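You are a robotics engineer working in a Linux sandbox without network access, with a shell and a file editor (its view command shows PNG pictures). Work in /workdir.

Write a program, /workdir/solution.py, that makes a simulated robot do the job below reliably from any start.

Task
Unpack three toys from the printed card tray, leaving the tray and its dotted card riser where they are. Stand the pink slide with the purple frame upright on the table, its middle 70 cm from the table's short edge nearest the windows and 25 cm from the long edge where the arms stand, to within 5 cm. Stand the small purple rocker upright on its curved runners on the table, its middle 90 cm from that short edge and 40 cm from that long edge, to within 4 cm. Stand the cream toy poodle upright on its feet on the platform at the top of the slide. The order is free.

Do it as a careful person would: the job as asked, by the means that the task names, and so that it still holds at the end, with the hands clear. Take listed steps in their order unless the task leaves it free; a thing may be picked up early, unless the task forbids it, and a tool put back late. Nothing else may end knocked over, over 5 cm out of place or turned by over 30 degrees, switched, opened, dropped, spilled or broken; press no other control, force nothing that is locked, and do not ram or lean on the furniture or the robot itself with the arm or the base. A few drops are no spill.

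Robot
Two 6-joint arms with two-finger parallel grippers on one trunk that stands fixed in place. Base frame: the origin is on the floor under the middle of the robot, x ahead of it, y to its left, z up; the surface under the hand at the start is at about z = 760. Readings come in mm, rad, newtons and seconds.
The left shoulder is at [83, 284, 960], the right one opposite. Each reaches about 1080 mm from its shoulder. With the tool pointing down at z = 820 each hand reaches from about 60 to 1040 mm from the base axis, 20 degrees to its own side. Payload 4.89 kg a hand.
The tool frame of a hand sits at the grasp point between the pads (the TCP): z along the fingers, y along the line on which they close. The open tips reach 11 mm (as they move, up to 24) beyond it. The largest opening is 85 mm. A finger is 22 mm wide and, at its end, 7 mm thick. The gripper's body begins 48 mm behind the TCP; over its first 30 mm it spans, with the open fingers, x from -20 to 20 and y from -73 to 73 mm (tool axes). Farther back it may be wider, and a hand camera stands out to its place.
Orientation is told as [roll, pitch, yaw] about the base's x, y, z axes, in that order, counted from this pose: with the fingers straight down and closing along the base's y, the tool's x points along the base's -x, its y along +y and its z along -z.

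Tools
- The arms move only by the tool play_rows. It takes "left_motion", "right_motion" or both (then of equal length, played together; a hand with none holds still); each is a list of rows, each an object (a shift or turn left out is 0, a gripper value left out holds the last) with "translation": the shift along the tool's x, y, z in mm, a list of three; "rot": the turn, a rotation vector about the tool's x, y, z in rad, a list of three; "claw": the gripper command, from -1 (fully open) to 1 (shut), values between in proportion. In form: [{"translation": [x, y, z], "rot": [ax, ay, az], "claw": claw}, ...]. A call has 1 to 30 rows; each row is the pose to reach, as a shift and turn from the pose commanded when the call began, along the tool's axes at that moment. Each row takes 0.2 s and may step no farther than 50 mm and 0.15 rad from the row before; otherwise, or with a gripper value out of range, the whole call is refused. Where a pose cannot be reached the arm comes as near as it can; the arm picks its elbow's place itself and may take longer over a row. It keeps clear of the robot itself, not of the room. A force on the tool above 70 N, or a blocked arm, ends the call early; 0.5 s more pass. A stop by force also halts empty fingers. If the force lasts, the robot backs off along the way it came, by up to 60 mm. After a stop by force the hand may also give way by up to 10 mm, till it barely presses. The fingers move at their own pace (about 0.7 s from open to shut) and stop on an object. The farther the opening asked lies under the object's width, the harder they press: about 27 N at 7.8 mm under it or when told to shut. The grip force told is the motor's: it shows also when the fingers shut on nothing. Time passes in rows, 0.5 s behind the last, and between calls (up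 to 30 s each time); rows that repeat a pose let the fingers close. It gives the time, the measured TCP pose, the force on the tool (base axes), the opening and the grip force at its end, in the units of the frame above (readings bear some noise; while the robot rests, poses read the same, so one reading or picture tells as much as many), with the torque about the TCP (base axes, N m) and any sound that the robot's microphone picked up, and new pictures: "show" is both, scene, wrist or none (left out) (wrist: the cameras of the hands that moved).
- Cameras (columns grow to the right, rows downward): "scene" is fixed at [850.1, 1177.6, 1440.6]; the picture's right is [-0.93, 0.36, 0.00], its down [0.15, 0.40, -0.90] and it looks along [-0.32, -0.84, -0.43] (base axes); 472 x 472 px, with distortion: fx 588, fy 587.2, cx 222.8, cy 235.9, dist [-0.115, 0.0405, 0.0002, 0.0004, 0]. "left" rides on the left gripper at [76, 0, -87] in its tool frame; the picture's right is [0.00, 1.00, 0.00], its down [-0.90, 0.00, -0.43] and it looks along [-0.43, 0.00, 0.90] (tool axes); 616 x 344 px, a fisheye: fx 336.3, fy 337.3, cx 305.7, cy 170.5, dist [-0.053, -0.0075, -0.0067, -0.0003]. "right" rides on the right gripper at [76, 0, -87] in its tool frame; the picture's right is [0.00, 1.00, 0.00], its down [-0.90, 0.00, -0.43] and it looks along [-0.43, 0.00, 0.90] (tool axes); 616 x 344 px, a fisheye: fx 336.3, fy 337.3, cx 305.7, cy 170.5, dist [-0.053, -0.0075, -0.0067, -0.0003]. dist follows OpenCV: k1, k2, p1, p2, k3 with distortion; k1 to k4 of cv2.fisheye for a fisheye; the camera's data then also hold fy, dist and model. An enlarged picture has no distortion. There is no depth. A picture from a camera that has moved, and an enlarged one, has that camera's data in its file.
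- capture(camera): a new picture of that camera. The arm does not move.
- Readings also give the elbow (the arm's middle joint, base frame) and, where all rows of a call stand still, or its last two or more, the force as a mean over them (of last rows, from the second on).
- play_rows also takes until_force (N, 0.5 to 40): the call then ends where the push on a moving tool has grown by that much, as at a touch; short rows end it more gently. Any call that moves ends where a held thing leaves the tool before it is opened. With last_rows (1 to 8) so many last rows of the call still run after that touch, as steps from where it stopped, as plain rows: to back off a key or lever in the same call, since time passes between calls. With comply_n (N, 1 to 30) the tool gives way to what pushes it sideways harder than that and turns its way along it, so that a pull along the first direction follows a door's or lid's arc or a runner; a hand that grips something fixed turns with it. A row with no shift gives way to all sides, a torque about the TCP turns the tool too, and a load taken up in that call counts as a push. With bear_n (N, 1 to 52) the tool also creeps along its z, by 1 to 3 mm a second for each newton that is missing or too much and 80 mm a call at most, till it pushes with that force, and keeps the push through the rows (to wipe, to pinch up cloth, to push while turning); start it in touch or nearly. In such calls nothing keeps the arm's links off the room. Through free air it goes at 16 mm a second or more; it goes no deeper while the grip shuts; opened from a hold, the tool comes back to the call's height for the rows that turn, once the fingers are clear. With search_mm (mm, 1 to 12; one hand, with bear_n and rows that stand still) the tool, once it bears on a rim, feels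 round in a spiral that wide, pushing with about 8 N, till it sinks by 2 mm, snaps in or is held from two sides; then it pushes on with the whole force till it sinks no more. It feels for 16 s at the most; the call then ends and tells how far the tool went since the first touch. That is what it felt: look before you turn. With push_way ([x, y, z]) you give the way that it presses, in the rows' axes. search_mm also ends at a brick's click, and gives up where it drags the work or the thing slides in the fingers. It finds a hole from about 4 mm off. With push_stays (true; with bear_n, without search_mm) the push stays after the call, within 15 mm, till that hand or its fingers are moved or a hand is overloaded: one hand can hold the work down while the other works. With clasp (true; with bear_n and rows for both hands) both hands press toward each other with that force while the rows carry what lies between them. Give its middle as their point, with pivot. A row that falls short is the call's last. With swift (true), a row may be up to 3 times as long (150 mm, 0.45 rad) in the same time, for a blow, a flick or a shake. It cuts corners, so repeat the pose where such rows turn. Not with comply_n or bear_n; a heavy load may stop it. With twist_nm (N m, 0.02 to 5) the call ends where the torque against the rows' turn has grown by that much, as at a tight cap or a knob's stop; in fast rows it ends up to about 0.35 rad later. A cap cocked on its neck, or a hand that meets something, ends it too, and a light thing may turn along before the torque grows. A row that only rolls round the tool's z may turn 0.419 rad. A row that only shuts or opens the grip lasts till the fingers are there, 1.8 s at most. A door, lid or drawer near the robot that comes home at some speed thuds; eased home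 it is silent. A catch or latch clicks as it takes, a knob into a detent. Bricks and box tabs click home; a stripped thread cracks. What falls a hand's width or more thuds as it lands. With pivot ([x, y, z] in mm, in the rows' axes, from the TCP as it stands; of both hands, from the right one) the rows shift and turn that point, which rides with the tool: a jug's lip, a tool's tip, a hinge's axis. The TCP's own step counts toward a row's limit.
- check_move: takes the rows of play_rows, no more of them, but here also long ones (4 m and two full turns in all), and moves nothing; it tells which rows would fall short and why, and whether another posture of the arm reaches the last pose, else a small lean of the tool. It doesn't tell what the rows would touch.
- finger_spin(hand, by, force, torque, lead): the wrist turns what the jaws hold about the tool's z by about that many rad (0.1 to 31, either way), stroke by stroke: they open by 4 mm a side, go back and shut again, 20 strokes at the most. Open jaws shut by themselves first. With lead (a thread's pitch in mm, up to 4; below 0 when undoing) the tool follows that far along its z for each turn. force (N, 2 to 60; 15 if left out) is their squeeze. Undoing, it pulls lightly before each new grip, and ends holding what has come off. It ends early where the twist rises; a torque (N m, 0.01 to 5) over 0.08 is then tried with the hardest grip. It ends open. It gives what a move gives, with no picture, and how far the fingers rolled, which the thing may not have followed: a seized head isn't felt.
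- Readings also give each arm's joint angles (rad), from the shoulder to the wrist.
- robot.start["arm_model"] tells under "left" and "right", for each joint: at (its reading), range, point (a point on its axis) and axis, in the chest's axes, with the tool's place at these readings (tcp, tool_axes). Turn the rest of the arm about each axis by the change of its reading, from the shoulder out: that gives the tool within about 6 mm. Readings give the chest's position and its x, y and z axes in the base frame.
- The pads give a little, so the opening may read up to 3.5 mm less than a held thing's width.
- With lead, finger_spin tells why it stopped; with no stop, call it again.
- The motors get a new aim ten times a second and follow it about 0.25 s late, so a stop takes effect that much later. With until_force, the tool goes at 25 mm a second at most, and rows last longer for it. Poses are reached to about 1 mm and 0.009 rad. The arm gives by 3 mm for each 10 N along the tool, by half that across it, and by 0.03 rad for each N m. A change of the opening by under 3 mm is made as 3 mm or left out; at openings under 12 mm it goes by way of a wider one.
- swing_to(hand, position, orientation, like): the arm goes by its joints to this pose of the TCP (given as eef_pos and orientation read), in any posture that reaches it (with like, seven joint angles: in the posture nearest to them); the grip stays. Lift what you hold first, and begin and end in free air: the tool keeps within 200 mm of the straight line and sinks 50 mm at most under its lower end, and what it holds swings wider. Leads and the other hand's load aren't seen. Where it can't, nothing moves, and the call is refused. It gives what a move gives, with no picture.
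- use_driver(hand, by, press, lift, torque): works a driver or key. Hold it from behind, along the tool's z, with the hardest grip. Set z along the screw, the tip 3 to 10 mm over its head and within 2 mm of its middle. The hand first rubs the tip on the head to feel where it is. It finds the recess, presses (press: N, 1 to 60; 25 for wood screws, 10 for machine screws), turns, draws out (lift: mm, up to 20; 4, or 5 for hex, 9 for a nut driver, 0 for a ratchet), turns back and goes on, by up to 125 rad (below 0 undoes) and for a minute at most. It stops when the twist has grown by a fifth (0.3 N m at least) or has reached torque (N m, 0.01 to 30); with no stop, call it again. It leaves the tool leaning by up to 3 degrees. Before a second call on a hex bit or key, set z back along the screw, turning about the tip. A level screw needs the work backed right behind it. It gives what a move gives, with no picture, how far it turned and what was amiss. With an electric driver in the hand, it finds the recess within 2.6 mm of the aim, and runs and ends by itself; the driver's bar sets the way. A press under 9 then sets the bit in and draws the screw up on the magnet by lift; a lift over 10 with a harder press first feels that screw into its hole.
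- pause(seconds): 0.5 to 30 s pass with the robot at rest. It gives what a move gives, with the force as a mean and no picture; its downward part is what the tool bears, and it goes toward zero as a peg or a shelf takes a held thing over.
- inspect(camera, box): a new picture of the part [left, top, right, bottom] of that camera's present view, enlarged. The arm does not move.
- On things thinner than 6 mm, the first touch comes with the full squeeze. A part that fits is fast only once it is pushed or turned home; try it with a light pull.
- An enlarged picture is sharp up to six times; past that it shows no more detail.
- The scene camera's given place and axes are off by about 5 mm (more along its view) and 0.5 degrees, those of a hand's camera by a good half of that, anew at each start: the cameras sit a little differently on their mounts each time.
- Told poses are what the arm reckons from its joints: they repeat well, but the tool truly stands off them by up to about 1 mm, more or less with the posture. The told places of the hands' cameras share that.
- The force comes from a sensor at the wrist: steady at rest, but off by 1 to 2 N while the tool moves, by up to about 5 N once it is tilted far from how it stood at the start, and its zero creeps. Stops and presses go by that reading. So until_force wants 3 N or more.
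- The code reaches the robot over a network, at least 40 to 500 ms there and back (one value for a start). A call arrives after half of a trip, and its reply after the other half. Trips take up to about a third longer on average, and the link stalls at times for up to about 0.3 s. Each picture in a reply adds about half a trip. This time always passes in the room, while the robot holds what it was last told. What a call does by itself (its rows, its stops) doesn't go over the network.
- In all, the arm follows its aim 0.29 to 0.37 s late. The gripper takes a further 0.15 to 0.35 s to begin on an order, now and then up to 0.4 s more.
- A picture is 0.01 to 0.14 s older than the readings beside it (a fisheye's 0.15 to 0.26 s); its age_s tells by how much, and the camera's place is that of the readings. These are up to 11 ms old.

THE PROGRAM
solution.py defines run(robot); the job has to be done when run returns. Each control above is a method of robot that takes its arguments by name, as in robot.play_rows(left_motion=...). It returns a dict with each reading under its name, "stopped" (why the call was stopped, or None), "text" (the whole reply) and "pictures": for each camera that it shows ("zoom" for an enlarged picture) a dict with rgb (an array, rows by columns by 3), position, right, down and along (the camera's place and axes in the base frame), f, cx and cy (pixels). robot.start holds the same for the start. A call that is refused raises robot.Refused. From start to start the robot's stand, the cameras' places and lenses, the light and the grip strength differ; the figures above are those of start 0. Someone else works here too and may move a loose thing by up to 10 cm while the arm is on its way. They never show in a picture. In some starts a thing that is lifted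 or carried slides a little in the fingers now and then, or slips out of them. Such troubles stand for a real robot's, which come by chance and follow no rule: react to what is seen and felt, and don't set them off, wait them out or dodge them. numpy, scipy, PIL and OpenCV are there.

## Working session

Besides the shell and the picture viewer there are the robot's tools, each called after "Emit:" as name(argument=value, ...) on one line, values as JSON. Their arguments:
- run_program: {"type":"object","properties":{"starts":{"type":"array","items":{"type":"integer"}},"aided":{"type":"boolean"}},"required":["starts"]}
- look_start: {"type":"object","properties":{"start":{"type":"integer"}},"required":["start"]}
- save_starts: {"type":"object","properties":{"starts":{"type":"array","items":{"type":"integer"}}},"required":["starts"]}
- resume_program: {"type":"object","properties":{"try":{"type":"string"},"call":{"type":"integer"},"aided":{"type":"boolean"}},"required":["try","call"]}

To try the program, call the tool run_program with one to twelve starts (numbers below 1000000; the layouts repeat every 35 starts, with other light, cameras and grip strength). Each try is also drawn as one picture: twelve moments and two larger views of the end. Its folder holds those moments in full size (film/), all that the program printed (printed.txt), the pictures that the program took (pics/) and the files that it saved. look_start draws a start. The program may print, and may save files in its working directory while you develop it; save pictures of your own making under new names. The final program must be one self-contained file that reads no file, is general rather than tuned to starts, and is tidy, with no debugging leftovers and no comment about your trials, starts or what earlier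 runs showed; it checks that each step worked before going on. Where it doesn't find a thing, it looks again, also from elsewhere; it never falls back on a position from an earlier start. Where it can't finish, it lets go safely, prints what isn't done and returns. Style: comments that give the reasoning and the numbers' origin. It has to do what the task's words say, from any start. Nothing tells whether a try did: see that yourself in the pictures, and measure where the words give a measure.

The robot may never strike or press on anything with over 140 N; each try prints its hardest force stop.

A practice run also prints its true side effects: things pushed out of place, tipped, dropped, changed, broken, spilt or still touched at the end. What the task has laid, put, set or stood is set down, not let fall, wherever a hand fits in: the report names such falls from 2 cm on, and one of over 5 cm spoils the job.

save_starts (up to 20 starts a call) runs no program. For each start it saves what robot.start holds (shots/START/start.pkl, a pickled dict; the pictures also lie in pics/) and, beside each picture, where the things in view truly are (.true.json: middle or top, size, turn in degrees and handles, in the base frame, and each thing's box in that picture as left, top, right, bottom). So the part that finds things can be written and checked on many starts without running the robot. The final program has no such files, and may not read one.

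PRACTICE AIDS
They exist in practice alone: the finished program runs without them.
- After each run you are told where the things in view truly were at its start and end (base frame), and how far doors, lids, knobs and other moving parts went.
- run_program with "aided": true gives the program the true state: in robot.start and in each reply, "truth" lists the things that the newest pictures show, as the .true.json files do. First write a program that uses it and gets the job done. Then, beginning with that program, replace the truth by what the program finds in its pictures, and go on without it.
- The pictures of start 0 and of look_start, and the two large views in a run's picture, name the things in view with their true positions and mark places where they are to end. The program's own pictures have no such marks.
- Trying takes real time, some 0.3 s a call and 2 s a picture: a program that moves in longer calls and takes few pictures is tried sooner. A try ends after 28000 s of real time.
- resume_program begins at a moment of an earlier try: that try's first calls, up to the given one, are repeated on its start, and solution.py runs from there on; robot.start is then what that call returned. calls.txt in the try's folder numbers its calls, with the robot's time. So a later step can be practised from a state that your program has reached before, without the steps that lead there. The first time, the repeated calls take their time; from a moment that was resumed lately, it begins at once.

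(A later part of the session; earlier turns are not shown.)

```bash
cd /workdir && cat src/p3.py src/p4.py
```

```text
# ---------------------------------------------------------------- seeing

def chroma(rgb, white):
    """log(red/green) and log(blue/green) relative to the white table: free of shading and cast.
    Where the brightest channel is clipped, the cast is gone, and so is about half of the colour."""
    clipped = np.clip((rgb.max(axis=-1, keepdims=True) - 244) / 9, 0, 1)
    c = (np.log(rgb + 4) - (1 - clipped) * np.log(white)) * (1 + clipped)
    return c[..., 0] - c[..., 1], c[..., 2] - c[..., 1]


def colour_masks(rgb, white):
    """The bounds lie between the clusters that these materials form in the chroma plane."""
    u, v = chroma(rgb, white)
    lit = rgb.max(axis=-1) > 30
    # Blur and glow spread a colour past its edge; the edge is where it has fallen to half.
    strong = u + v > 0.5 * cv2.dilate(np.minimum(u + v, 0.9), disc(3))
    fawn = (v > -0.55) & (u > -0.1 + 0.35 * np.maximum(-0.25 - v, 0))          # not the lawn's sheen
    masks = {'purple': (u > 0.1) & (v > 0.14) & (v > 0.6 * u + 0.02) & strong,
             'pink': (u > 0.1) & (u < 0.58) & (v > 0.03) & (v <= 0.6 * u + 0.02) & strong,
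             'red': (u >= 0.58) & (v > 0.15) & (v <= 0.6 * u),
             'green': (v < -0.55) & (u < 0.05),
             'cream': fawn & (u < 0.55) & (v < -0.13 + 0.6 * np.maximum(u - 0.1, 0)),   # also in pink glow
             'pale': fawn & (u < 0.24) & (v < 0.06) | (u > 0.1) & (v < 0.6 * u) & (u + v < 0.42)}
    return {name: mask & lit for name, mask in masks.items()}


def disc(radius):
    return cv2.getStructuringElement(cv2.MORPH_ELLIPSE, (2 * int(radius + 0.5) + 1,) * 2)


def morph(mask, operation, radius):
    return cv2.morphologyEx(mask.astype(np.uint8), operation, disc(radius)) > 0


def fleece(rgb, masks, scale):
    """The poodle's tufts are as white as the table, but they are small bright spots (under 9 mm
    across) next to its cream body.  scale: pixels per mm."""
    shade = cv2.GaussianBlur(np.log(rgb.sum(axis=2) + 30), (0, 0), 0.3 * scale)
    spots = cv2.morphologyEx(shade, cv2.MORPH_TOPHAT, disc(4.5 * scale)) > 0.05
    body = morph(masks['cream'], cv2.MORPH_OPEN, 1.2 * scale)
    pale = masks['pale'] | masks['cream']
    whole = morph(body | (spots & pale & morph(body, cv2.MORPH_DILATE, 9 * scale)), cv2.MORPH_CLOSE, 2.2 * scale)
    whole = morph(whole & pale, cv2.MORPH_OPEN, 1.5 * scale)
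    labels = cv2.connectedComponents(whole.astype(np.uint8))[1]
    return whole & np.isin(labels, labels[body])


class Patch:
    """The part of a view round a point, redrawn through a stereographic lens aimed at that point.

    Such a lens shows every ball as a circle, however near it is and whichever lens took the view.
    """
    SIZE = 256

    def __init__(self, view, middle, radius, white):
        self.view, self.eye = view, view.eye
        self.distance = np.linalg.norm(middle - self.eye)
        self.axes = align(view.axes[:, 2], unit(middle - self.eye)) @ view.axes
        self.focal = self.SIZE / 2 / np.tan(np.arcsin(min(radius / self.distance, 0.93)) / 2)
        self.scale = self.focal / 2 / self.distance               # pixels per mm at the middle
        fine = np.stack(np.meshgrid(*[np.arange(2 * self.SIZE) / 2 - 0.25] * 2), axis=2)
        rgb, inside = view.colours(self.eye + self.rays(fine))
        self.rgb = cv2.GaussianBlur(cv2.resize(rgb, None, fx=0.5, fy=0.5, interpolation=cv2.INTER_AREA), (0, 0), 0.6)
        self.hidden = ~inside[::2, ::2] | self.fingers()
        self.masks = {c: m & inside[::2, ::2] for c, m in colour_masks(self.rgb, white).items()}
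        self.burnt = self.rgb.min(axis=2) > 235
        for colour in ('cream', 'pale'):                           # a lit finger can look like either
            self.masks[colour] &= ~self.hidden
        self.masks['dotted'] = morph(self.masks['red'], cv2.MORPH_CLOSE, 4 * self.scale)
        self.masks['fleece'] = fleece(self.rgb, self.masks, self.scale)

    def rays(self, pixels):
        t = (pixels - self.SIZE / 2) / self.focal
        t2 = np.sum(t * t, axis=-1, keepdims=True)
        return np.concatenate([2 * t, 1 - t2], axis=-1) / (1 + t2) @ self.axes.T

    def project(self, points):
        """Pixels, and pixels per mm there."""
        p = (points - self.eye) @ self.axes
        scale = self.focal / np.maximum(np.linalg.norm(p, axis=-1) + p[..., 2], 1)
        return p[..., :2] * scale[..., None] + self.SIZE / 2, scale

    def draw(self, balls, grow=0.0):
        image = np.zeros((self.SIZE, self.SIZE), np.uint8)
        pixels, scale = self.project(balls[:, :3])
        near = np.abs(pixels - self.SIZE / 2).max(axis=1) < self.SIZE
        for (x, y), r in zip(pixels[near], ((balls[:, 3] + grow) * scale)[near]):
            cv2.circle(image, (int(4 * x), int(4 * y)), int(4 * r), 1, -1, shift=2)
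        return image > 0

    def fingers(self):
        image = np.zeros((self.SIZE, self.SIZE), np.uint8)
        for middle, half in list(zip(*gripper_boxes(self.view.width)))[:8]:
            pixels = self.project(placed(self.view.tool, middle + CORNERS * (half + 0.5)))[0]
            cv2.fillConvexPoly(image, cv2.convexHull(np.clip(pixels, -3000, 3000).astype(np.int32)), 1)
        return image > 0


class Silhouette:
    """What one patch tells of one thing: where its colours are, and where it cannot be."""

    def __init__(self, patch, thing, others=NO_BALLS, alike=NO_BALLS, expected=None):
        """others: balls of known things that may cover it; alike: of those that have its colour;
        expected: its own balls, where its pose is roughly known."""
        self.patch, self.thing = patch, thing
        in_front = np.linalg.norm(others[:, :3] - patch.eye, axis=1) < patch.distance - 5
        covered = patch.draw(np.vstack([others[in_front], alike]), 2)
        # Burnt-out highlights have no colour, so they tell as little as what is covered.
        unknown = patch.hidden | covered | patch.burnt
        if not isinstance(thing, Toy):                             # toys lie on the tray and the riser
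            unknown |= morph(patch.masks['purple'] | patch.masks['pink'] & ~patch.masks['dotted']
                             | patch.masks['fleece'] & (thing is RISER), cv2.MORPH_DILATE, 2)
        masks = {c: morph(patch.masks[c], cv2.MORPH_OPEN, thing.thinnest / 2 * patch.scale) & ~covered
                 for c in thing.parts}
        self.seen = np.any(list(masks.values()), axis=0)
        # Only blobs at the expected place, or else the large one near the middle, are this thing.
        _, labels, stats, middles = cv2.connectedComponentsWithStats(
            morph(self.seen, cv2.MORPH_DILATE, thing.parted / 2 * patch.scale).astype(np.uint8))
        weight = np.bincount(labels[masks[thing.colour]], minlength=len(stats)) * np.exp(
            -np.sum((middles / Patch.SIZE - 0.5) ** 2, axis=1) / 0.06)
        own = np.isin(labels, weight.argmax() if expected is None else labels[patch.draw(expected) & self.seen])
        main = np.argwhere(own & masks[thing.colour])[:, ::-1]
        self.ray = patch.rays(main.mean(axis=0)) if len(main) > 30 else None
        self.outlines = {}
        for colour, mask in masks.items():
            rim = np.argwhere(own & mask & ~morph(mask, cv2.MORPH_ERODE, 1))[:, ::-1]
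            self.outlines[colour] = rim[::len(rim) // 160 + 1].astype(float)
        allowed = (self.seen | unknown).astype(np.uint8)
        self.depth = (cv2.distanceTransform(1 - allowed, cv2.DIST_L2, 5).clip(0.5, 500)
                      - cv2.distanceTransform(allowed, cv2.DIST_L2, 5).clip(0.5, 500))
        self.field = np.dstack([self.depth, *np.gradient(cv2.GaussianBlur(self.depth, (0, 0), 1))[::-1]])

    def share_seen(self, pose):
        """How much of the thing, in this pose, shows its colours; up to 60 % may be burnt out."""
        drawn = self.patch.draw(self.thing.at(pose))
        return (drawn & self.seen).sum() / max((drawn & (self.seen | ~self.patch.burnt)).sum(), 0.4 * drawn.sum(), 1)

    def misfits(self, pose, every=1):
        """Two lists of (mm, model point, direction in which moving that point makes it worse):
        balls that stick out of the allowed area, and outline points that no ball reaches."""
        patch, out, short = self.patch, [], []
        for colour, balls in self.thing.parts.items():
            balls = balls[::every]
            points = placed(pose, balls[:, :3])
            pixels, scale = patch.project(points)
            f = cv2.remap(self.field, pixels[None].astype(np.float32), None, cv2.INTER_LINEAR,
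                          borderMode=cv2.BORDER_REPLICATE)[0]
            out.append((f[:, 0] / scale + balls[:, 3], points, unit(f[:, 1:])))
            rim = self.outlines[colour][::every]
            if len(rim):
                gaps = cdist(rim, pixels) - balls[:, 3] * scale
                k = gaps.argmin(axis=1)
                short.append(((gaps[np.arange(len(k)), k] + 0.5) / scale[k], points[k], unit(pixels[k] - rim)))
        for terms in filter(None, (out, short)):
            mm, points, n = map(np.concatenate, zip(*terms))
            p = (points - patch.eye) @ patch.axes
            r = np.linalg.norm(p, axis=1)
            way = np.c_[n, 0 * r] - (np.sum(n * p[:, :2], axis=1) / (r + p[:, 2]))[:, None] * (p / r[:, None] + UP)
            yield np.maximum(mm, 0), points, way @ patch.axes.T


FINE = [4, 4, 3, 3, 3, 2, 2, 2, 2, 2, 2, 2]                        # misfit scales for a last polish
LEVEL = np.eye(6)[:, [0, 1, 5]]                                    # the freedom of a thing that stays on its support


def refine(silhouettes, pose, scales, freedom=np.eye(6), pivot=None, every=1):
    """Robust Gauss-Newton on the misfits, one step per scale (mm) from which a misfit counts as
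    something else's.  The columns of freedom are the allowed (shift, turn about the pivot).
    Returns the pose and its cost: 0 is perfect, 1 means that one of the two lists fails wholly."""
    thing = silhouettes[0].thing
    for scale in (*scales, None):
        centre = placed(pose, thing.middle) if pivot is None else pivot
        H, g, cost = np.diag([1, 1, 1] + [thing.radius ** 2 / 4] * 3) * 2e-3, np.zeros(6), 0
        for s in silhouettes:
            for mm, points, way in s.misfits(pose, every):
                ratio = (mm / (scale or 3)) ** 2
                cost += np.mean(ratio / (1 + ratio)) / len(silhouettes)
                J = np.c_[way, np.cross(points - centre, way)]
                weight = (mm > 0) / (1 + ratio) ** 2 / len(mm)
                H += J.T @ (J * weight[:, None])
                g += J.T @ (mm * weight)
        if scale is None:
            return pose, cost
        step = -1.5 * freedom @ np.linalg.solve(freedom.T @ H @ freedom, freedom.T @ g)
        R = turn(step[3:])
        pose = centre + step[:3] + R @ (pose[0] - centre), R @ pose[1]


def crossing(eyes, rays):
    """The point nearest to some rays."""
    across = np.eye(3) - rays[:, :, None] * rays[:, None, :]
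    return np.linalg.solve(across.sum(axis=0), np.einsum('nij,nj->i', across, eyes))


def search(silhouettes, centre):
    """The three best poses whatever way up the thing lies, with its blob near centre."""
    thing = silhouettes[0].thing
    turns = np.concatenate([[yawed(a) @ align(down, -UP) for down in thing.rests for a in range(0, 360, 12)],
                            Rotation.random(500, random_state=0).as_matrix()])
    rough = np.zeros(len(turns))
    for s, (colour, balls) in itertools.product(silhouettes, thing.parts.items()):
        balls, rim = balls[::len(balls) // 50 + 1], s.outlines[colour][::4]
        pixels, scale = s.patch.project(centre + (balls[:, :3] - thing.blob) @ turns.transpose(0, 2, 1))
        x, y = np.clip(pixels, 0, Patch.SIZE - 1).astype(int).transpose(2, 0, 1)
        rough += np.clip(s.depth[y, x] / scale + balls[:, 3], 0, thing.radius / 4).mean(axis=1)
        if len(rim):
            gaps = np.linalg.norm(pixels[:, None] - rim[None, :, None], axis=3) / scale[:, None] - balls[:, 3]
            rough += np.clip(gaps.min(axis=2), 0, thing.radius / 4).mean(axis=1)
    starts = []
    for R in turns[np.argsort(rough)]:
        if all(np.trace(R.T @ other) < 2.7 for other in starts):          # over 30 degrees apart
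            starts.append(R)
            if len(starts) == 24:
                break
    wide = thing.radius / 4
    fits = [refine(silhouettes, (centre - R @ thing.blob, R), np.geomspace(wide, 3, 10), every=len(thing.balls) // 300 + 1)
            for R in starts]
    fits = [refine(silhouettes, pose, FINE) for pose, _ in sorted(fits, key=lambda f: f[1])[:5]]
    return [pose for pose, _ in sorted(fits, key=lambda f: f[1])[:3]]


def correct_mount(views, mount):
    """The camera sits some 3 mm and 0.3 degrees off its told place on the hand.  Move it so that
    rays to the same detail of the tray's print meet, and meet on the tray's floor."""
    sift, found = cv2.SIFT_create(1500, contrastThreshold=0.01), []
    for view in views:
        c = view.picture
        keys, marks = sift.detectAndCompute(cv2.cvtColor(c['rgb'], cv2.COLOR_RGB2GRAY), None)
        if len(keys) > 20:
            pixels = np.array([k.pt for k in keys]) - 0.25                     # SIFT's own offset
            found.append((view, unit(np.c_[(pixels - [c['cx'], c['cy']]) / c['f'], np.ones(len(keys))]), marks))
    pairs = []
    for (va, ra, ma), (vb, rb, mb) in itertools.combinations(found, 2):
        good = [a for a, b in cv2.BFMatcher().knnMatch(ma, mb, k=2) if a.distance < 0.75 * b.distance]
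        pairs.append((va, ra[[m.queryIdx for m in good]], vb, rb[[m.trainIdx for m in good]]))

    def corrected(x):                                              # turns count as mm at 330 mm
        return mount[0] + x[:3], mount[1] @ turn(x[3:] / 330)

    def meetings(x):
        gaps, heights = [[]], [[]]
        for va, ra, vb, rb in pairs:
            (ea, Ra), (eb, Rb) = compose(va.tool, corrected(x)), compose(vb.tool, corrected(x))
            a, b = ra @ Ra.T, rb @ Rb.T
            n = np.cross(a, b)
            gaps.append(unit(n) @ (eb - ea))
            heights.append(ea[2] + a[:, 2] * np.sum(np.cross(eb - ea, b) * n, axis=1) / np.sum(n * n, axis=1))
        return np.concatenate(gaps), np.concatenate(heights) - TABLE_Z - 2     # the card is 2 mm thick

    def residuals(x, scale):
        gaps, heights = meetings(x)
        r = np.r_[gaps[sound] / scale, heights[sound] / scale / 5]
        return np.r_[0.4 * np.sign(r) * np.sqrt(np.log1p(r * r)), x[:3] / 2, x[3:] / 1.5]

    x = np.zeros(6)
    gaps, heights = meetings(x)
    sound = (np.abs(gaps) < 10) & (heights > -20) & (heights < 110)
    if sound.sum() < 40:
        return mount
    for scale in (3, 1, 0.4):
        x = least_squares(residuals, x, args=(scale,)).x
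    return corrected(x)


def table_edge(views, start, across, span, length, skews):
    """The strongest straight step in brightness that all views put at the same place at the
    table's height; lines on the floor shift from view to view.  Returns a point on it and its
    normal, or None where no line stands out."""
    lines, offsets = [], np.arange(*span, 2.0)
    for skew in skews:
        normal = yawed(skew) @ across
        grid = (start + offsets[:, None, None] * normal
                + np.linspace(-length / 2, length / 2, 60)[:, None] * np.cross(UP, normal))
        steps = []
        for view in views:
            rgb, inside = view.colours(grid)
            shade = np.log(rgb.sum(axis=2) + 20)
            step = np.abs(shade[3:] - shade[:-3]) * (inside[3:] & inside[:-3])
            steps.append(np.percentile(step, [30, 50, 70], axis=1).mean(axis=0))
        score, at = np.exp(np.log(np.array(steps) + 0.003).mean(axis=0)), offsets[:-3] + 3
        k = score.argmax()
        lines.append((score[k], score[np.abs(at - at[k]) > 25].max(), start + at[k] * normal, normal))
    best, runner_up, point, normal = max(lines, key=lambda line: line[0])
    return (point, normal) if best > 1.6 * runner_up else None
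```

```bash
cd /workdir && cat src/p5.py src/p7.py
```

```text
# ---------------------------------------------------------------- the arm

class Stuck(Exception):
    """The job cannot go on."""


# The right arm as read off robot.start["arm_model"]: its foot, upper arm, forearm, the sideways
# offset of the wrist, the link between the wrist's joints, and from the wrist to the TCP.
FOOT, UPPER, FORE, OFFSET, LINK, HAND = np.array([60., -420, 960]), 425, 392.2, 134, 100, 242
LOW = np.array([-2.96, -1.65, 0.25, -1.15, 0.35, -3.05]) + 0.06     # joint ranges, less the stretched
HIGH = np.array([2.96, 1.95, 2.86, 4.76, 2.79, 3.05]) - 0.06        # elbow and the folded wrist


def joints_for(pose):
    """The joint angles with the elbow up, or None if the pose is out of reach."""
    p, R = pose
    z = R[:, 2]
    wrist = p - HAND * z - FOOT
    if np.hypot(*wrist[:2]) < OFFSET + 100:
        return None
    q0 = np.arctan2(wrist[1], wrist[0]) - np.arcsin(OFFSET / np.hypot(*wrist[:2]))
    out, side = np.array([np.cos(q0), np.sin(q0), 0]), np.array([-np.sin(q0), np.cos(q0), 0])
    link = unit(cross(z, side))
    a, b = (wrist - LINK * link) @ out, wrist[2] - LINK * link[2]
    bend = (a * a + b * b - UPPER ** 2 - FORE ** 2) / (2 * UPPER * FORE)
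    if abs(bend) > 1:
        return None
    q2 = np.arccos(bend)
    q1 = np.arctan2(a, b) - np.arctan2(FORE * np.sin(q2), UPPER + FORE * bend)
    q3 = q1 + q2 + np.pi - (np.arctan2(link @ out, link[2]) + np.pi / 2) % (2 * np.pi)
    n = cross(side, link)
    q = np.array([q0, q1, q2, q3, np.pi / 2 - np.arctan2(cross(n, z) @ link, n @ z),
                  np.arctan2(cross(R[:, 0], link) @ z, -link @ R[:, 0])])
    return q if np.all((LOW < q) & (q < HIGH)) else None


def arm_at(q):
    """The tool's axes at these joint angles, and the middles of the arm's three lowest joints."""
    out, side = np.array([np.cos(q[0]), np.sin(q[0]), 0]), np.array([-np.sin(q[0]), np.cos(q[0]), 0])
    upper, fore, link = (np.sin(a) * out + np.cos(a) * UP for a in (q[1], q[1] + q[2], q[1] + q[2] - q[3] + np.pi / 2))
    z = turn(link * (np.pi / 2 - q[4])) @ cross(side, link)
    x = turn(z * q[5]) @ -link
    forearm_end = FOOT + UPPER * upper + FORE * fore
    return np.stack([x, cross(z, x), z], axis=1), forearm_end + np.array(
        [0 * side, OFFSET * side, OFFSET * side + LINK * link])


def steps(poses, stride):
    """Rows from the first pose through the others, none longer than stride or 0.11 rad."""
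    rows = []
    for (pa, Ra), (pb, Rb) in zip(poses, poses[1:]):
        w = rotvec(Ra.T @ Rb)
        n = int(max(np.linalg.norm(pb - pa) / stride, np.linalg.norm(w) / 0.11)) + 1
        rows += [(pa + (pb - pa) * k / n, Ra @ turn(w * k / n)) for k in range(1, n + 1)]
    return rows


def upright_tool(position, yaw):
    """Fingers down; with yaw 0 the camera is on the robot's side of the hand."""
    return np.array(position, float), yawed(yaw) @ np.diag([-1., 1, -1])


class Arm:
    def __init__(self, robot, hand):
        self.robot, self.hand, self.reading = robot, hand, robot.start
        picture = robot.start['pictures'][hand]
        self.lens = {key: value for key, value in picture.items() if key != 'rgb'}
        self.mount = compose(inverse(self.pose), (
            np.array(picture['position']), np.stack([picture[k] for k in ('right', 'down', 'along')], axis=1)))

    @property
    def pose(self):
        return tool_pose(self.reading, self.hand)

    @property
    def width(self):
        return self.reading[self.hand + '_width']

    def rows(self, poses, **extra):
        rows, w, here = [], np.zeros(3), inverse(self.pose)
        for p, R in (compose(here, pose) for pose in poses):
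            short = rotvec(R)                                      # past half a turn, keep turning the same way
            w = min(short, short - 2 * np.pi * unit(short), key=lambda other: np.linalg.norm(other - w))
            rows.append({'translation': p.tolist(), 'rot': w.tolist(), **extra})
        return rows

    def follow(self, poses, stride=42, opening=None, **guard):
        """Go through the poses; False if the arm was stopped or fell short."""
        path = steps([self.pose, *poses], stride)
        claw = {} if opening is None else {'claw': 1 - 2 * opening / 85}
        for k in range(0, len(path), 25):                          # 25 rows turn by less than half a turn
            part = path[k:k + 25]
            # The repeated last row lets the arm settle, so that reading and picture agree.
            self.reading = self.robot.play_rows(**{self.hand + '_motion': self.rows(part + part[-1:], **claw)}, **guard)
            if self.reading['stopped'] or np.linalg.norm(self.pose[0] - part[-1][0]) > 5:
                return False
        return True

    def grip(self, opening):
        self.reading = self.robot.play_rows(**{self.hand + '_motion': [{'claw': 1 - 2 * opening / 85}]})

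    def may_go(self, poses):
        """Ask the robot, which also knows its own body and the other arm."""
        rows = self.rows(poses[::len(poses) // 25 + 1] + poses[-1:])
        try:
            return 'fall short' not in self.robot.check_move(**{self.hand + '_motion': rows})['text']
        except self.robot.Refused:
            return False

    def view(self, target=None, radius=None):
        """The whole fisheye picture, or an enlarged one of a ball round target."""
        if target is None:
            picture = self.robot.capture(camera=self.hand)['pictures'][self.hand]
        else:
            whole = View(self.lens, self.pose, self.width, self.mount)
            half = np.clip(radius / np.linalg.norm(target - whole.eye) * self.lens['f'], 30, 170)
            middle = np.clip(whole.project(target[None])[0], half, np.array([615, 343]) - half)
            box = [int(c) for c in (*(middle - half), *(middle + half))]
            picture = self.robot.inspect(camera=self.hand, box=box)['pictures']['zoom']
        return View(picture, self.pose, self.width, self.mount)


# ---------------------------------------------------------------- keeping clear

class Relief:
    """The height of what stands on the table, in 2 mm cells, as it is and widened by margins."""
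    CORNER, CELLS = np.array([0, -1250]), (650, 1050)

    def __init__(self, balls):
        height = np.full(self.CELLS, TABLE_Z, np.float32)
        for x, y, z, r in balls[np.argsort(balls[:, 2] + balls[:, 3])]:
            row, column = (np.array([x, y]) - self.CORNER) * 2                 # in quarter cells
            cv2.circle(height, (int(column), int(row)), int(2 * r), float(z + r), -1, shift=2)
        self.maps = {0: height}

    def height(self, points, margin=0):
        if margin not in self.maps:
            self.maps[margin] = cv2.dilate(self.maps[0], disc(margin / 2))
        row, column = np.clip((points[:, :2] - self.CORNER) / 2 + 0.5, 0, np.array(self.CELLS) - 1).astype(int).T
        return self.maps[margin][row, column]

    def room(self, points, margin=0):
        """How far the points could all sink before one of them touches."""
        return (points[:, 2] - self.height(points, margin)).min()

    def room_for_balls(self, balls, margin=0):
        return self.room(balls[:, :3] - balls[:, 3:] * UP, margin)

    def room_for_wrist(self, pose):
        """The same for the arm's three lowest joints; -inf if the pose is out of reach."""
        q = joints_for(pose)
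        return -np.inf if q is None else self.room((arm_at(q)[1][:, None] + CORNERS * [45, 45, 70]).reshape(-1, 3), 14)


def route(relief, start, goal, width, headroom, load=None, via=()):
    """Poses from start to goal that follow the relief with some headroom, straight up at the start
    and straight down at the end; none if there is no way.  load: balls in the tool's frame.
    The hand turns as it would on a straight way of the joints, which none of them overruns."""
    qa, qb = joints_for(start), joints_for(goal)
    if qb is None:
        return []
    corners = np.array([start[0], *via, goal[0]])
    way = np.r_[0, np.cumsum(np.linalg.norm(np.diff(corners[:, :2], axis=0), axis=1) + 1e-6)]
    swing = 3 if qa is None else np.abs(qb - qa).max()
    shares = np.linspace(0, 1, int(max(way[-1] / 12, swing / 0.06)) + 2)
    # With a way round, the hand turns only on the last leg, out in the open.
    late = way[-2] / way[-1] if len(via) else 0
    if late:
        shares = np.r_[np.linspace(0, late, int(way[-2] / 12) + 2)[:-1], late + (1 - late) * shares]
    poses, least = [], []
    for share in shares:
        t = max(share - late, 0) / (1 - late)
        R = start[1] @ turn(rotvec(start[1].T @ goal[1]) * t) if qa is None else arm_at(qa + (qb - qa) * t)[0]
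        p = np.array([np.interp(share * way[-1], way, c) for c in corners.T])
        # Things stand close together where a way begins and ends, so the margin grows from there.
        ends = min(np.linalg.norm(p - q[:3]) + 100 * np.linalg.norm(rotvec(R.T @ S)) for q, S in (start, goal))
        margin = 2 if ends < 15 else 6 if ends < 35 else 14
        room = relief.room(placed((p, R), gripper_points(round(width))), margin) - 10
        if load is not None:
            room = min(room, relief.room_for_balls(moved((p, R), load), margin + 2))
        poses.append((p, R))
        least.append(p[2] + max(headroom - room, 0))
    # Each sample also lifts its neighbours, so that the corners that the arm cuts stay clear.
    k = np.arange(len(poses))
    heights = (np.array(least) - 10 * np.maximum(np.abs(k[:, None] - k) - 1, 0)).max(axis=1)
    poses = [(np.r_[p[:2], z], R) for (p, R), z in zip(poses, heights)]
    if any(relief.room_for_wrist(pose) < 0 for pose in poses[len(poses) // 2 * (qa is None):]):
        return []
    return thinned(poses) + [goal]


def thinned(poses):
    """Every pose would make a row of its own; drop those that lie on the way between their neighbours."""
    kept = [poses[0]]
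    for pose, following in zip(poses[1:], poses[2:]):
        a, b = pose[0] - kept[-1][0], following[0] - kept[-1][0]
        if (np.linalg.norm(b) > 40 or np.linalg.norm(cross(a, unit(b))) > 2
                or np.linalg.norm(rotvec(kept[-1][1].T @ following[1])) > 0.11):
            kept.append(pose)
    return kept + [poses[-1]]


# ---------------------------------------------------------------- planning a move

HEADROOM = 15                      # under a carried toy: room for it to slide by a third of a pad's length


def backed(tool, by=50):
    """The pose from which the fingers come in straight, and to which they draw back."""
    return shifted(tool, -by * tool[1][:, 2])


class Planner:
    """How to take one toy and where to set it down, in the scene as it stands.  Costs are on the
    scale of the grasps': 1 is as bad as the fingers pointing 40 degrees off their best way."""

    def __init__(self, scene, toy, goals):
        self.scene, self.toy, self.goals, self.relief = scene, toy, goals, scene.relief(without=toy)

    def tightness(self, pose, grasp):
        """The cost of how little room the hand has round the toy in this pose; inf for none."""
        tool, site = compose(pose, grasp.tool), grasp.site
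        if min(self.relief.room_for_wrist(backed(tool, by)) for by in (0, 50)) < 1:
            return np.inf
        points = np.vstack([placed(backed(tool, by), gripper_points(round(width)))
                            for by, width in ((0, site.width), (0, site.opening), (25, site.opening), (50, site.opening))])
        cost = np.inf
        for margin, price in ((2, 1), (4, 0.5), (8, 0)):
            room = self.relief.room(points, margin)
            if room < 1:
                break
            cost = min(cost, price + max(1 - room / 8, 0))
        return cost

    def suits(self, grasp, pose):
        """A quick test: whether the hand's body and the fingertips stay above what the toy lies on."""
        up, toy, width = pose[1][2], self.toy, grasp.site.width
        tips = placed(grasp.tool, CORNERS[1::2] * [11, width / 2 + 7, fingertip(width)])
        return grasp.tool[1][:, 2] @ up < -0.4 and (tips @ up).min() > (toy.balls[:, :3] @ up - toy.balls[:, 3]).min() + 1

    def in_sight(self, pose, grasp, mount):
        """Whether the camera can see the toy before the fingers come in."""
        eye = compose(backed(compose(pose, grasp.tool)), mount)[0]
        return self.relief.room(np.linspace(eye, placed(pose, self.toy.middle), 80)[:-6]) > 0

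    def crowding(self, place):
        """The cost of how near other things stand to the toy in this place."""
        rooms = [self.relief.room_for_balls(self.toy.at(place), margin) for margin in (8, 30, 60)]
        return np.inf if rooms[0] < -3 else 0.3 * sum(room < -3 for room in rooms)

    def free_spots(self):
        """The three nearest spots of bare table that are well inside it, in easy reach of the arm,
        and on no goal that is still to be filled."""
        scene, here, reach = self.scene, self.scene.middle(self.toy), self.toy.radius + 60
        around = np.array([yawed(a) @ X * r for a in range(0, 360, 8) for r in np.linspace(0, reach, 10)])
        kept_free = [other for other in GOALS if other is not self.toy and not
                     (other in scene.poses and np.linalg.norm((scene.middle(other) - scene.goal(other))[:2]) < 50)]
        spots = [scene.on_table(a, b) for a in range(350, 1300, 40) for b in range(160, 481, 40)]
        spots = [spot for spot in spots if np.linalg.norm((spot - FOOT)[:2]) < 780
                 and self.relief.height(spot + around, 14).max() == TABLE_Z
                 and all(np.linalg.norm(spot - scene.goal(other)) > other.radius + reach for other in kept_free)]
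        goal, found = scene.goal(self.toy if self.toy in GOALS else SLIDE), []
        for spot in sorted(spots, key=lambda spot: 1.5 * np.linalg.norm(spot - here) + np.linalg.norm(spot - goal)):
            if all(np.linalg.norm(spot - other) > 70 for other in found):
                found.append(spot)
        return found[:3]

    def stages(self, pose):
        """First the goal, then rests on the open table from which a new grip leads on, and last what
        only helps: a lean, or the open table for a toy that is hemmed in.  Each stage has a list of
        places for each of its ways to lie."""
        toy, spots = self.toy, self.free_spots()
        as_it_lies = [-pose[1][2]] if self.crowding(pose) > 0 else []
        stages = [[self.goals]] + [[[toy.resting(down, yaw, spot) for spot in spots for yaw in range(0, 360, 20)]
                                    for down in downs] for downs in (*toy.stages, toy.leans + as_it_lies)]
        return [list(filter(None, stage)) for stage in stages]

    def placings(self, tool, grasp, stage):
        """(cost, place) for the places in which a toy so held can be set down, best first."""
        found, q = [], joints_for(tool)
        for place in itertools.chain(*(places for places in stage if self.suits(grasp, places[0]))):
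            cost = self.tightness(place, grasp)
            if cost < np.inf:
                travel = 0 if q is None else np.abs(joints_for(compose(place, grasp.tool)) - q).max()
                found.append((cost + self.crowding(place) + 0.4 * travel, place))
        return sorted((f for f in found if f[0] < np.inf), key=lambda f: f[0])

    def options(self, pose, stage, price, mount, enough=6):
        """(cost, grasp, place) for the ways from a pose to a stage with the better grasps, best first."""
        found, least, grasps = [], np.inf, 0
        for grasp in sorted(self.toy.grasps(pose), key=price):
            if grasps == enough or price(grasp) >= least:
                break
            if not (any(self.suits(grasp, places[0]) for places in stage) and self.suits(grasp, pose)):
                continue
            cost = price(grasp) + self.tightness(pose, grasp)
            if cost < np.inf and self.in_sight(pose, grasp, mount):
                placings = self.placings(compose(pose, grasp.tool), grasp, stage)
                found += [(cost + more, grasp, place) for more, place in placings]
                if placings:
                    least, grasps = min(least, cost + placings[0][0]), grasps + 1
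        return sorted(found, key=lambda f: f[0])

    def moves(self, mount, misses):
        """(grasp, place) in the order in which they are to be tried.  A stage short of the goal
        also costs what the move on from it will.  misses: how often each kind of hold has failed; one
        that has failed four times is given up, lest the tries push things out of place."""
        pose = self.scene.poses[self.toy]
        stages, waiting = self.stages(pose), []

        def price(grasp):
            failures = misses[self.toy, kind(grasp.site)]
            return grasp.cost + 0.7 * failures if failures < 4 else np.inf

        for k, stage in enumerate(stages):
            onward, found = {}, []
            for cost, grasp, place in self.options(pose, stage, price, mount):
                if 0 < k < len(stages) - 1 and stages[k - 1]:
                    if id(place) not in onward:
                        onward[id(place)] = self.options(place, [places[::2] for places in stages[k - 1]], price, mount, 2)
                    if not onward[id(place)]:
                        continue
                    cost += onward[id(place)][0][0]
                found.append((cost + k ** 2, grasp, place))
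                if len(found) == 12:
                    break
            waiting = sorted(waiting + found, key=lambda f: f[0])
            while waiting and (waiting[0][0] < 2.5 * (k + 1) or k == len(stages) - 1):
                yield waiting.pop(0)[1:]

    def way(self, tool, grasp, place):
        """The way with the toy in hand, to hover over the place.  It stays low, and it leaves the
        tray over the low front flap, so that a toy that slips falls little and stays on the table."""
        toy, scene, held, via = self.toy, self.scene, inverse(grasp.tool), []
        middle = placed(compose(tool, held), toy.middle)
        if scene.in_tray(middle, toy.radius):
            a, b, _ = placed(inverse(scene.poses[TRAY]), middle)
            if b > -145 - toy.radius and abs(a) < 215:
                via = [tool[0] + scene.poses[TRAY][1] @ [np.clip(a, -100, 100) - a, out - b, 0]
                       for out in (0, -160 - toy.radius) if out < b - 30]
        hover = shifted(compose(place, grasp.tool), HEADROOM * UP)
        return route(self.relief, tool, hover, grasp.site.width, HEADROOM, toy.swept(grasp), via)[:-1]
```

```bash
cd /workdir && cat src/p6.py
```

```text
# ---------------------------------------------------------------- what is where

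WALLS, TRAY_FLOOR = tray_walls(), slab(220, 137, 2)
GOOD_FIT = 0.48                    # true fits cost 0.05 to 0.4, other things of the same colour over 0.5
# From the task: mm from the short edge and from the long edge, and the tolerance.
GOALS = {SLIDE: (700, 250, 50), ROCKER: (900, 400, 40)}


class Scene:
    """What has been seen: the table's corner, the tray, the riser, the toys and the clutter."""

    def __init__(self):
        self.white, self.corner, self.poses, self.clutter = np.ones(3), None, {}, NO_BALLS

    def on_table(self, from_short_edge, from_long_edge):
        return placed(self.corner, np.array([from_long_edge, from_short_edge, 0]))

    def goal(self, toy):
        return self.on_table(*GOALS[toy][:2])

    def middle(self, thing):
        return placed(self.poses[thing], thing.middle)

    def find_white(self, views):
        """The cast of light and camera, from what is nearly grey and not clipped in views of the table."""
        rgb = np.vstack([view.picture['rgb'][100:200, 200:420].reshape(-1, 3) for view in views])
        grey = rgb[(rgb.max(axis=1) < 244) & (rgb.min(axis=1) > 0.7 * rgb.max(axis=1))]
        if len(grey) > len(rgb) / 4:
            self.white = np.median(grey, axis=0) / np.median(grey[:, 1])

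    def find_corner(self, views):
        """The arms stand at a long edge, with the windows to their right.  The short edge is square
        to the long one, which is seen over a greater length and so gives the direction."""
        long_edge = table_edge(views, np.array([0, -550, TABLE_Z]), X, (100, 500), 400, np.arange(-8, 8.1, 0.5))
        if long_edge is None:
            return False
        point, inward = long_edge
        along = cross(UP, inward)
        short_edge = table_edge(views, point + 130 * inward, along, (-600, -150), 180, [0])
        if short_edge is None:
            return False
        self.corner = short_edge[0] - 130 * inward, np.stack([inward, along, UP], axis=1)
        return True

    def covers(self, without=None):
        """Balls of all that stands up and may hide something."""
        parts = [thing.at(pose) for thing, pose in self.poses.items() if isinstance(thing, Toy) and thing is not without]
        return np.vstack(parts + [moved(self.poses[TRAY], WALLS) if TRAY in self.poses else NO_BALLS])

    def alike(self, thing):
        """Balls of the other toys that have this thing's colour."""
        return np.vstack([NO_BALLS] + [other.at(pose) for other, pose in self.poses.items()
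                                       if other is not thing and other.colour == thing.colour])

    def relief(self, without=None, extra=NO_BALLS):
        parts = [self.covers(without), self.clutter, extra]
        if TRAY in self.poses:
            parts.append(moved(self.poses[TRAY], TRAY_FLOOR))
        if RISER in self.poses:
            parts.append(RISER.at(self.poses[RISER]) - [0, 0, 4, 0])
        return Relief(np.vstack(parts))

    def in_tray(self, points, margin=0):
        local = placed(inverse(self.poses[TRAY]), points)
        return np.all(np.abs(local[..., :2] - [25, 0]) < np.array([255, 145]) + margin, axis=-1)

    def support(self, point):
        """The height of the flat thing under a point."""
        tops = [TABLE_Z]
        for thing, middle, half in ((TRAY, (10, 0, 2), (220, 137)), (RISER, (0, 0, 32), (67, 42)),
                                    (SLIDE, PLATFORM, (26, 25))):
            if thing in self.poses and self.poses[thing][1][2, 2] > 0.98:
                local = placed(inverse(self.poses[thing]), point) - middle
                if np.all(np.abs(local[:2]) < half) and local[2] > 0:
                    tops.append(point[2] - local[2])
        return max(tops)

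    def silhouettes(self, thing, views, pose, slack=12):
        """What the views tell of a thing that is expected in a pose."""
        middle, others = placed(pose, thing.middle), self.covers(thing) if isinstance(thing, Toy) else NO_BALLS
        return [Silhouette(Patch(view, middle, 1.1 * thing.radius + slack, self.white), thing,
                           others, self.alike(thing), thing.at(pose)) for view in views]

    def plan_view(self, view, height, cell=3):
        """A view redrawn on a level plane: the plane's points, their colours, and which it shows."""
        x, y = np.meshgrid(np.arange(100, 1050, cell), np.arange(-1000, 700, cell), indexing='ij')
        points = np.dstack([x, y, np.full(x.shape, height)])
        rgb, inside = view.colours(points)
        return points, cv2.GaussianBlur(rgb, (0, 0), 0.6), inside

    def blobs(self, thing, views, near):
        """Places with about as much of a thing's colour as it shows, the likeliest first."""
        colour, area = {SLIDE: ('purple', 8000), ROCKER: ('purple', 1400), POODLE: ('cream', 600),
                        TRAY: ('green', 60000), RISER: ('red', 7000)}[thing]                   # mm^2
        height, found = TABLE_Z + 30, []
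        for view in views:
            points, rgb, inside = self.plan_view(view, height)
            mask = colour_masks(rgb, self.white)[colour] & inside
            if thing is POODLE:                                    # or a small burnt-out spot; not the card's cut edges
                burnt = rgb.min(axis=2) > 235
                mask = morph(morph(mask, cv2.MORPH_CLOSE, 1) | burnt & ~morph(morph(burnt, cv2.MORPH_OPEN, 8), cv2.MORPH_DILATE, 4),
                             cv2.MORPH_OPEN, 1)
            mask = mask.astype(np.uint8)
            rays = self.alike(thing)[:, :3] - view.eye
            for x, y, _ in (view.eye + rays * (height - view.eye[2]) / rays[:, 2:] - points[0, 0]) / 3:
                cv2.circle(mask, (int(y), int(x)), 3, 0, -1)
            count, labels = cv2.connectedComponents(morph(mask, cv2.MORPH_DILATE, thing.parted / 6).astype(np.uint8))
            for k in np.flatnonzero(np.bincount(labels[mask > 0], minlength=count) * 9 > area / 6):
                blob = points[(labels == k) & (mask > 0)]
                middle = blob.mean(axis=0)
                other_thing = np.any(np.linalg.norm(self.clutter[:, :2] - middle[:2], axis=1) < 20)
                found.append((abs(np.log(len(blob) * 9 / area)) + np.linalg.norm(middle[:2] - near[:2]) / 150
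                              + 1.5 * other_thing, middle))
        places = []
        for _, middle in sorted(found, key=lambda f: f[0]):
            if all(np.linalg.norm(middle - other) > thing.radius for other in places):
                places.append(middle)
        return places

    def find_flat(self, thing, views, near):
        """Find the tray or the riser, which can only slide and turn, and once found not by much."""
        turns = ([yawed(a) @ self.poses[thing][1] for a in (-30, 0, 30)] if thing in self.poses
                 else [yawed(a) for a in range(0, 360, 30)])
        for place in self.blobs(thing, views, near)[:2]:
            place = np.r_[place[:2], TABLE_Z + thing.blob[2]]
            seen = [Silhouette(Patch(view, place, 1.1 * thing.spread + 20, self.white), thing) for view in views]
            fits = [refine(seen, (place - R @ thing.blob, R), np.geomspace(thing.radius / 4, 5, 16), LEVEL, every=3)
                    for R in turns]
            pose = min(fits, key=lambda f: f[1])[0]
            seen = self.silhouettes(thing, views, pose)
            pose, cost = refine(seen, pose, [6] * 4 + [4] * 6, LEVEL)
            if cost < 0.5 and max(s.share_seen(pose) for s in seen) > 0.4:
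                return pose
        return None

    def find_tray(self, views, near):
        tray = self.find_flat(TRAY, views, near)
        if tray is None:
            return False
        seat = placed(tray, RISER_SEAT)
        self.poses[TRAY], riser = tray, self.find_flat(RISER, views, seat)
        if riser is not None:
            if riser[1][:, 0] @ tray[1][:, 0] < 0:                 # it looks the same from both ends
                riser = riser[0], yawed(180) @ riser[1]
            self.poses[RISER] = riser
            # The riser's outline is the sharper one; while it sits in its corner it places the walls.
            if np.linalg.norm(riser[0] - seat) < 11 and angle(riser[1][:, 0], tray[1][:, 0]) < 2:
                self.poses[TRAY] = shifted(riser, -riser[1] @ RISER_SEAT)
        return RISER in self.poses

    def map_clutter(self, views):
        """Columns over whatever else has a colour in every view, as high as all views allow."""
        known, standing, columns = self.relief().height, None, []
        for level in range(5, 260, 20):
            shown = bare = 0
            for view in views:
                points, rgb, inside = self.plan_view(view, TABLE_Z + level, 8)
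                u, v = chroma(rgb, self.white)
                inside &= rgb.max(axis=2) > 0.4 * np.median(rgb[inside])       # the black fingers hide
                plain = ~morph(np.hypot(u, v) > 0.16, cv2.MORPH_DILATE, 1 if level > 5 else 0)
                shown, bare = shown + inside, bare | (inside & plain)
            if standing is None:
                local = placed(inverse(self.corner), points)
                standing = (morph((shown > 0) & (bare == 0), cv2.MORPH_OPEN, 1) & (local[..., 0] > 10) & (local[..., 1] > 10)
                            & ~self.in_tray(points, 45) & (known(points.reshape(-1, 3), 14) == TABLE_Z).reshape(shown.shape))
            standing = standing & (bare == 0)
            columns.append(np.c_[points[standing] + 10 * UP, np.full(standing.sum(), 8)])
        self.clutter = np.vstack(columns)

    def identify(self, toy, views, place):
        """The toy's pose from views of a place, or None if what is there is not this toy."""
        others, alike = self.covers(toy), self.alike(toy)
        for _ in range(2):
            seen = [Silhouette(Patch(view, place, 1.1 * toy.spread + 15, self.white), toy, others, alike)
                    for view in views]
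            seen = [s for s in seen if s.ray is not None]
            if len(seen) < 2:
                return None
            place = crossing(np.array([s.patch.eye for s in seen]), np.array([s.ray for s in seen]))
            if not -25 < place[2] - TABLE_Z < 170:
                return None
        poses = search(seen, place)
        seen = self.silhouettes(toy, views, poses[0])
        fits = [self.settled(toy, seen, pose) for pose in poses]
        # Small toys look much alike from both ends; prefer the pose last known where it fits as well.
        if toy in self.poses:
            pose, cost = self.settled(toy, seen, self.poses[toy])
            fits.append((pose, cost - 0.03))
        pose, cost = min(fits, key=lambda f: f[1])
        # What is mostly hidden fits anything; but sheen bleaches up to half of the slide.
        shown = np.mean([s.share_seen(pose) for s in seen])
        return pose if cost < GOOD_FIT and shown > (0.35 if toy is SLIDE else 0.5) else None

    def settled(self, toy, seen, pose):
        """A toy close to one of its rests on a flat thing is in that rest: put it there exactly.
        Any other pose needs something to lean on, so it has to fit clearly better."""
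        pose, cost = refine(seen, pose, FINE)
        middle, fits = placed(pose, toy.middle), [(pose, cost + 0.08)]
        if middle[2] < TABLE_Z + 6.5:                              # a flat picture, like the printed sandcastle
            return pose, np.inf
        down = pose[1] @ max(toy.rests, key=lambda d: -pose[1][2] @ d)
        R = align(down, -UP) @ pose[1]
        level = middle - R @ toy.middle, R
        balls = toy.at(level)
        gap = (balls[:, 2] - balls[:, 3]).min() - self.support(middle)
        if angle(down, -UP) < 16 and abs(gap) < 10:
            fits.append(refine(seen, shifted(level, -gap * UP), FINE, LEVEL))
        return min(fits, key=lambda f: f[1])

    def confirm(self, toy, view):
        """The toy's pose from one close view, if it is still about where it was; else None."""
        seen = self.silhouettes(toy, [view], self.poses[toy], 20)
        pose, cost = refine(seen, self.poses[toy], [8, 8, 6, 6] + FINE, LEVEL)
        return pose if cost < GOOD_FIT + 0.08 and seen[0].share_seen(pose) > 0.2 else None

    def in_hand(self, toy, view, held, site):
        """The toy's pose in the tool's frame; held itself unless it has plainly shifted.  Between
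        two pads it can only slide along them and swing about the line on which they close."""
        pose, (x, axis, z) = compose(view.tool, held), view.tool[1].T
        pivot = placed(pose, site.point)
        patch = Patch(view, placed(pose, toy.middle), 1.4 * toy.radius + 12, self.white)
        behind = self.alike(toy) + [0, 0, 0, 6]                    # with its blur and its glow
        seen = [Silhouette(patch, toy, NO_BALLS, behind, toy.at(pose))]
        freedom = np.array([[*x, 0, 0, 0], [*z, 0, 0, 0], [0, 0, 0, *axis]]).T

        def change(fit):
            return placed(fit, site.point) - pivot, np.linalg.norm(rotvec(pose[1].T @ fit[1]))

        def judged(fit):
            """One view leaves the distance vague, so a change must earn itself, and so must hiding;
            and nothing slides up into the hand."""
            slid, swung = change(fit)
            return (refine(seen, fit, [])[1] + 0.3 * (1 - seen[0].share_seen(fit))
                    + np.linalg.norm(slid) / toy.radius / 6 + max(-slid @ z - 2, 0) / 30 + swung / 12)

        fits = [pose]
        for degrees, out in itertools.product((0, -25, 25, -50, 50, -80, 80), (0, toy.radius / 4)):
            R = turn(axis * np.radians(degrees))
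            start = pivot + out * z + R @ (pose[0] - pivot), R @ pose[1]
            fits.append(refine(seen, start, [toy.radius / 12] * 6 + FINE, freedom, pivot, len(toy.balls) // 400 + 1)[0])
        best = min(fits, key=judged)
        slid, swung = change(best)
        # The touch at the set-down takes up smaller shifts, and all three toys right themselves from 12 degrees.
        if (np.linalg.norm(slid) > 8 or swung > 0.21) and judged(best) < judged(pose) - 0.06 and seen[0].share_seen(best) > 0.4:
            return compose(inverse(view.tool), best)
        return held
```

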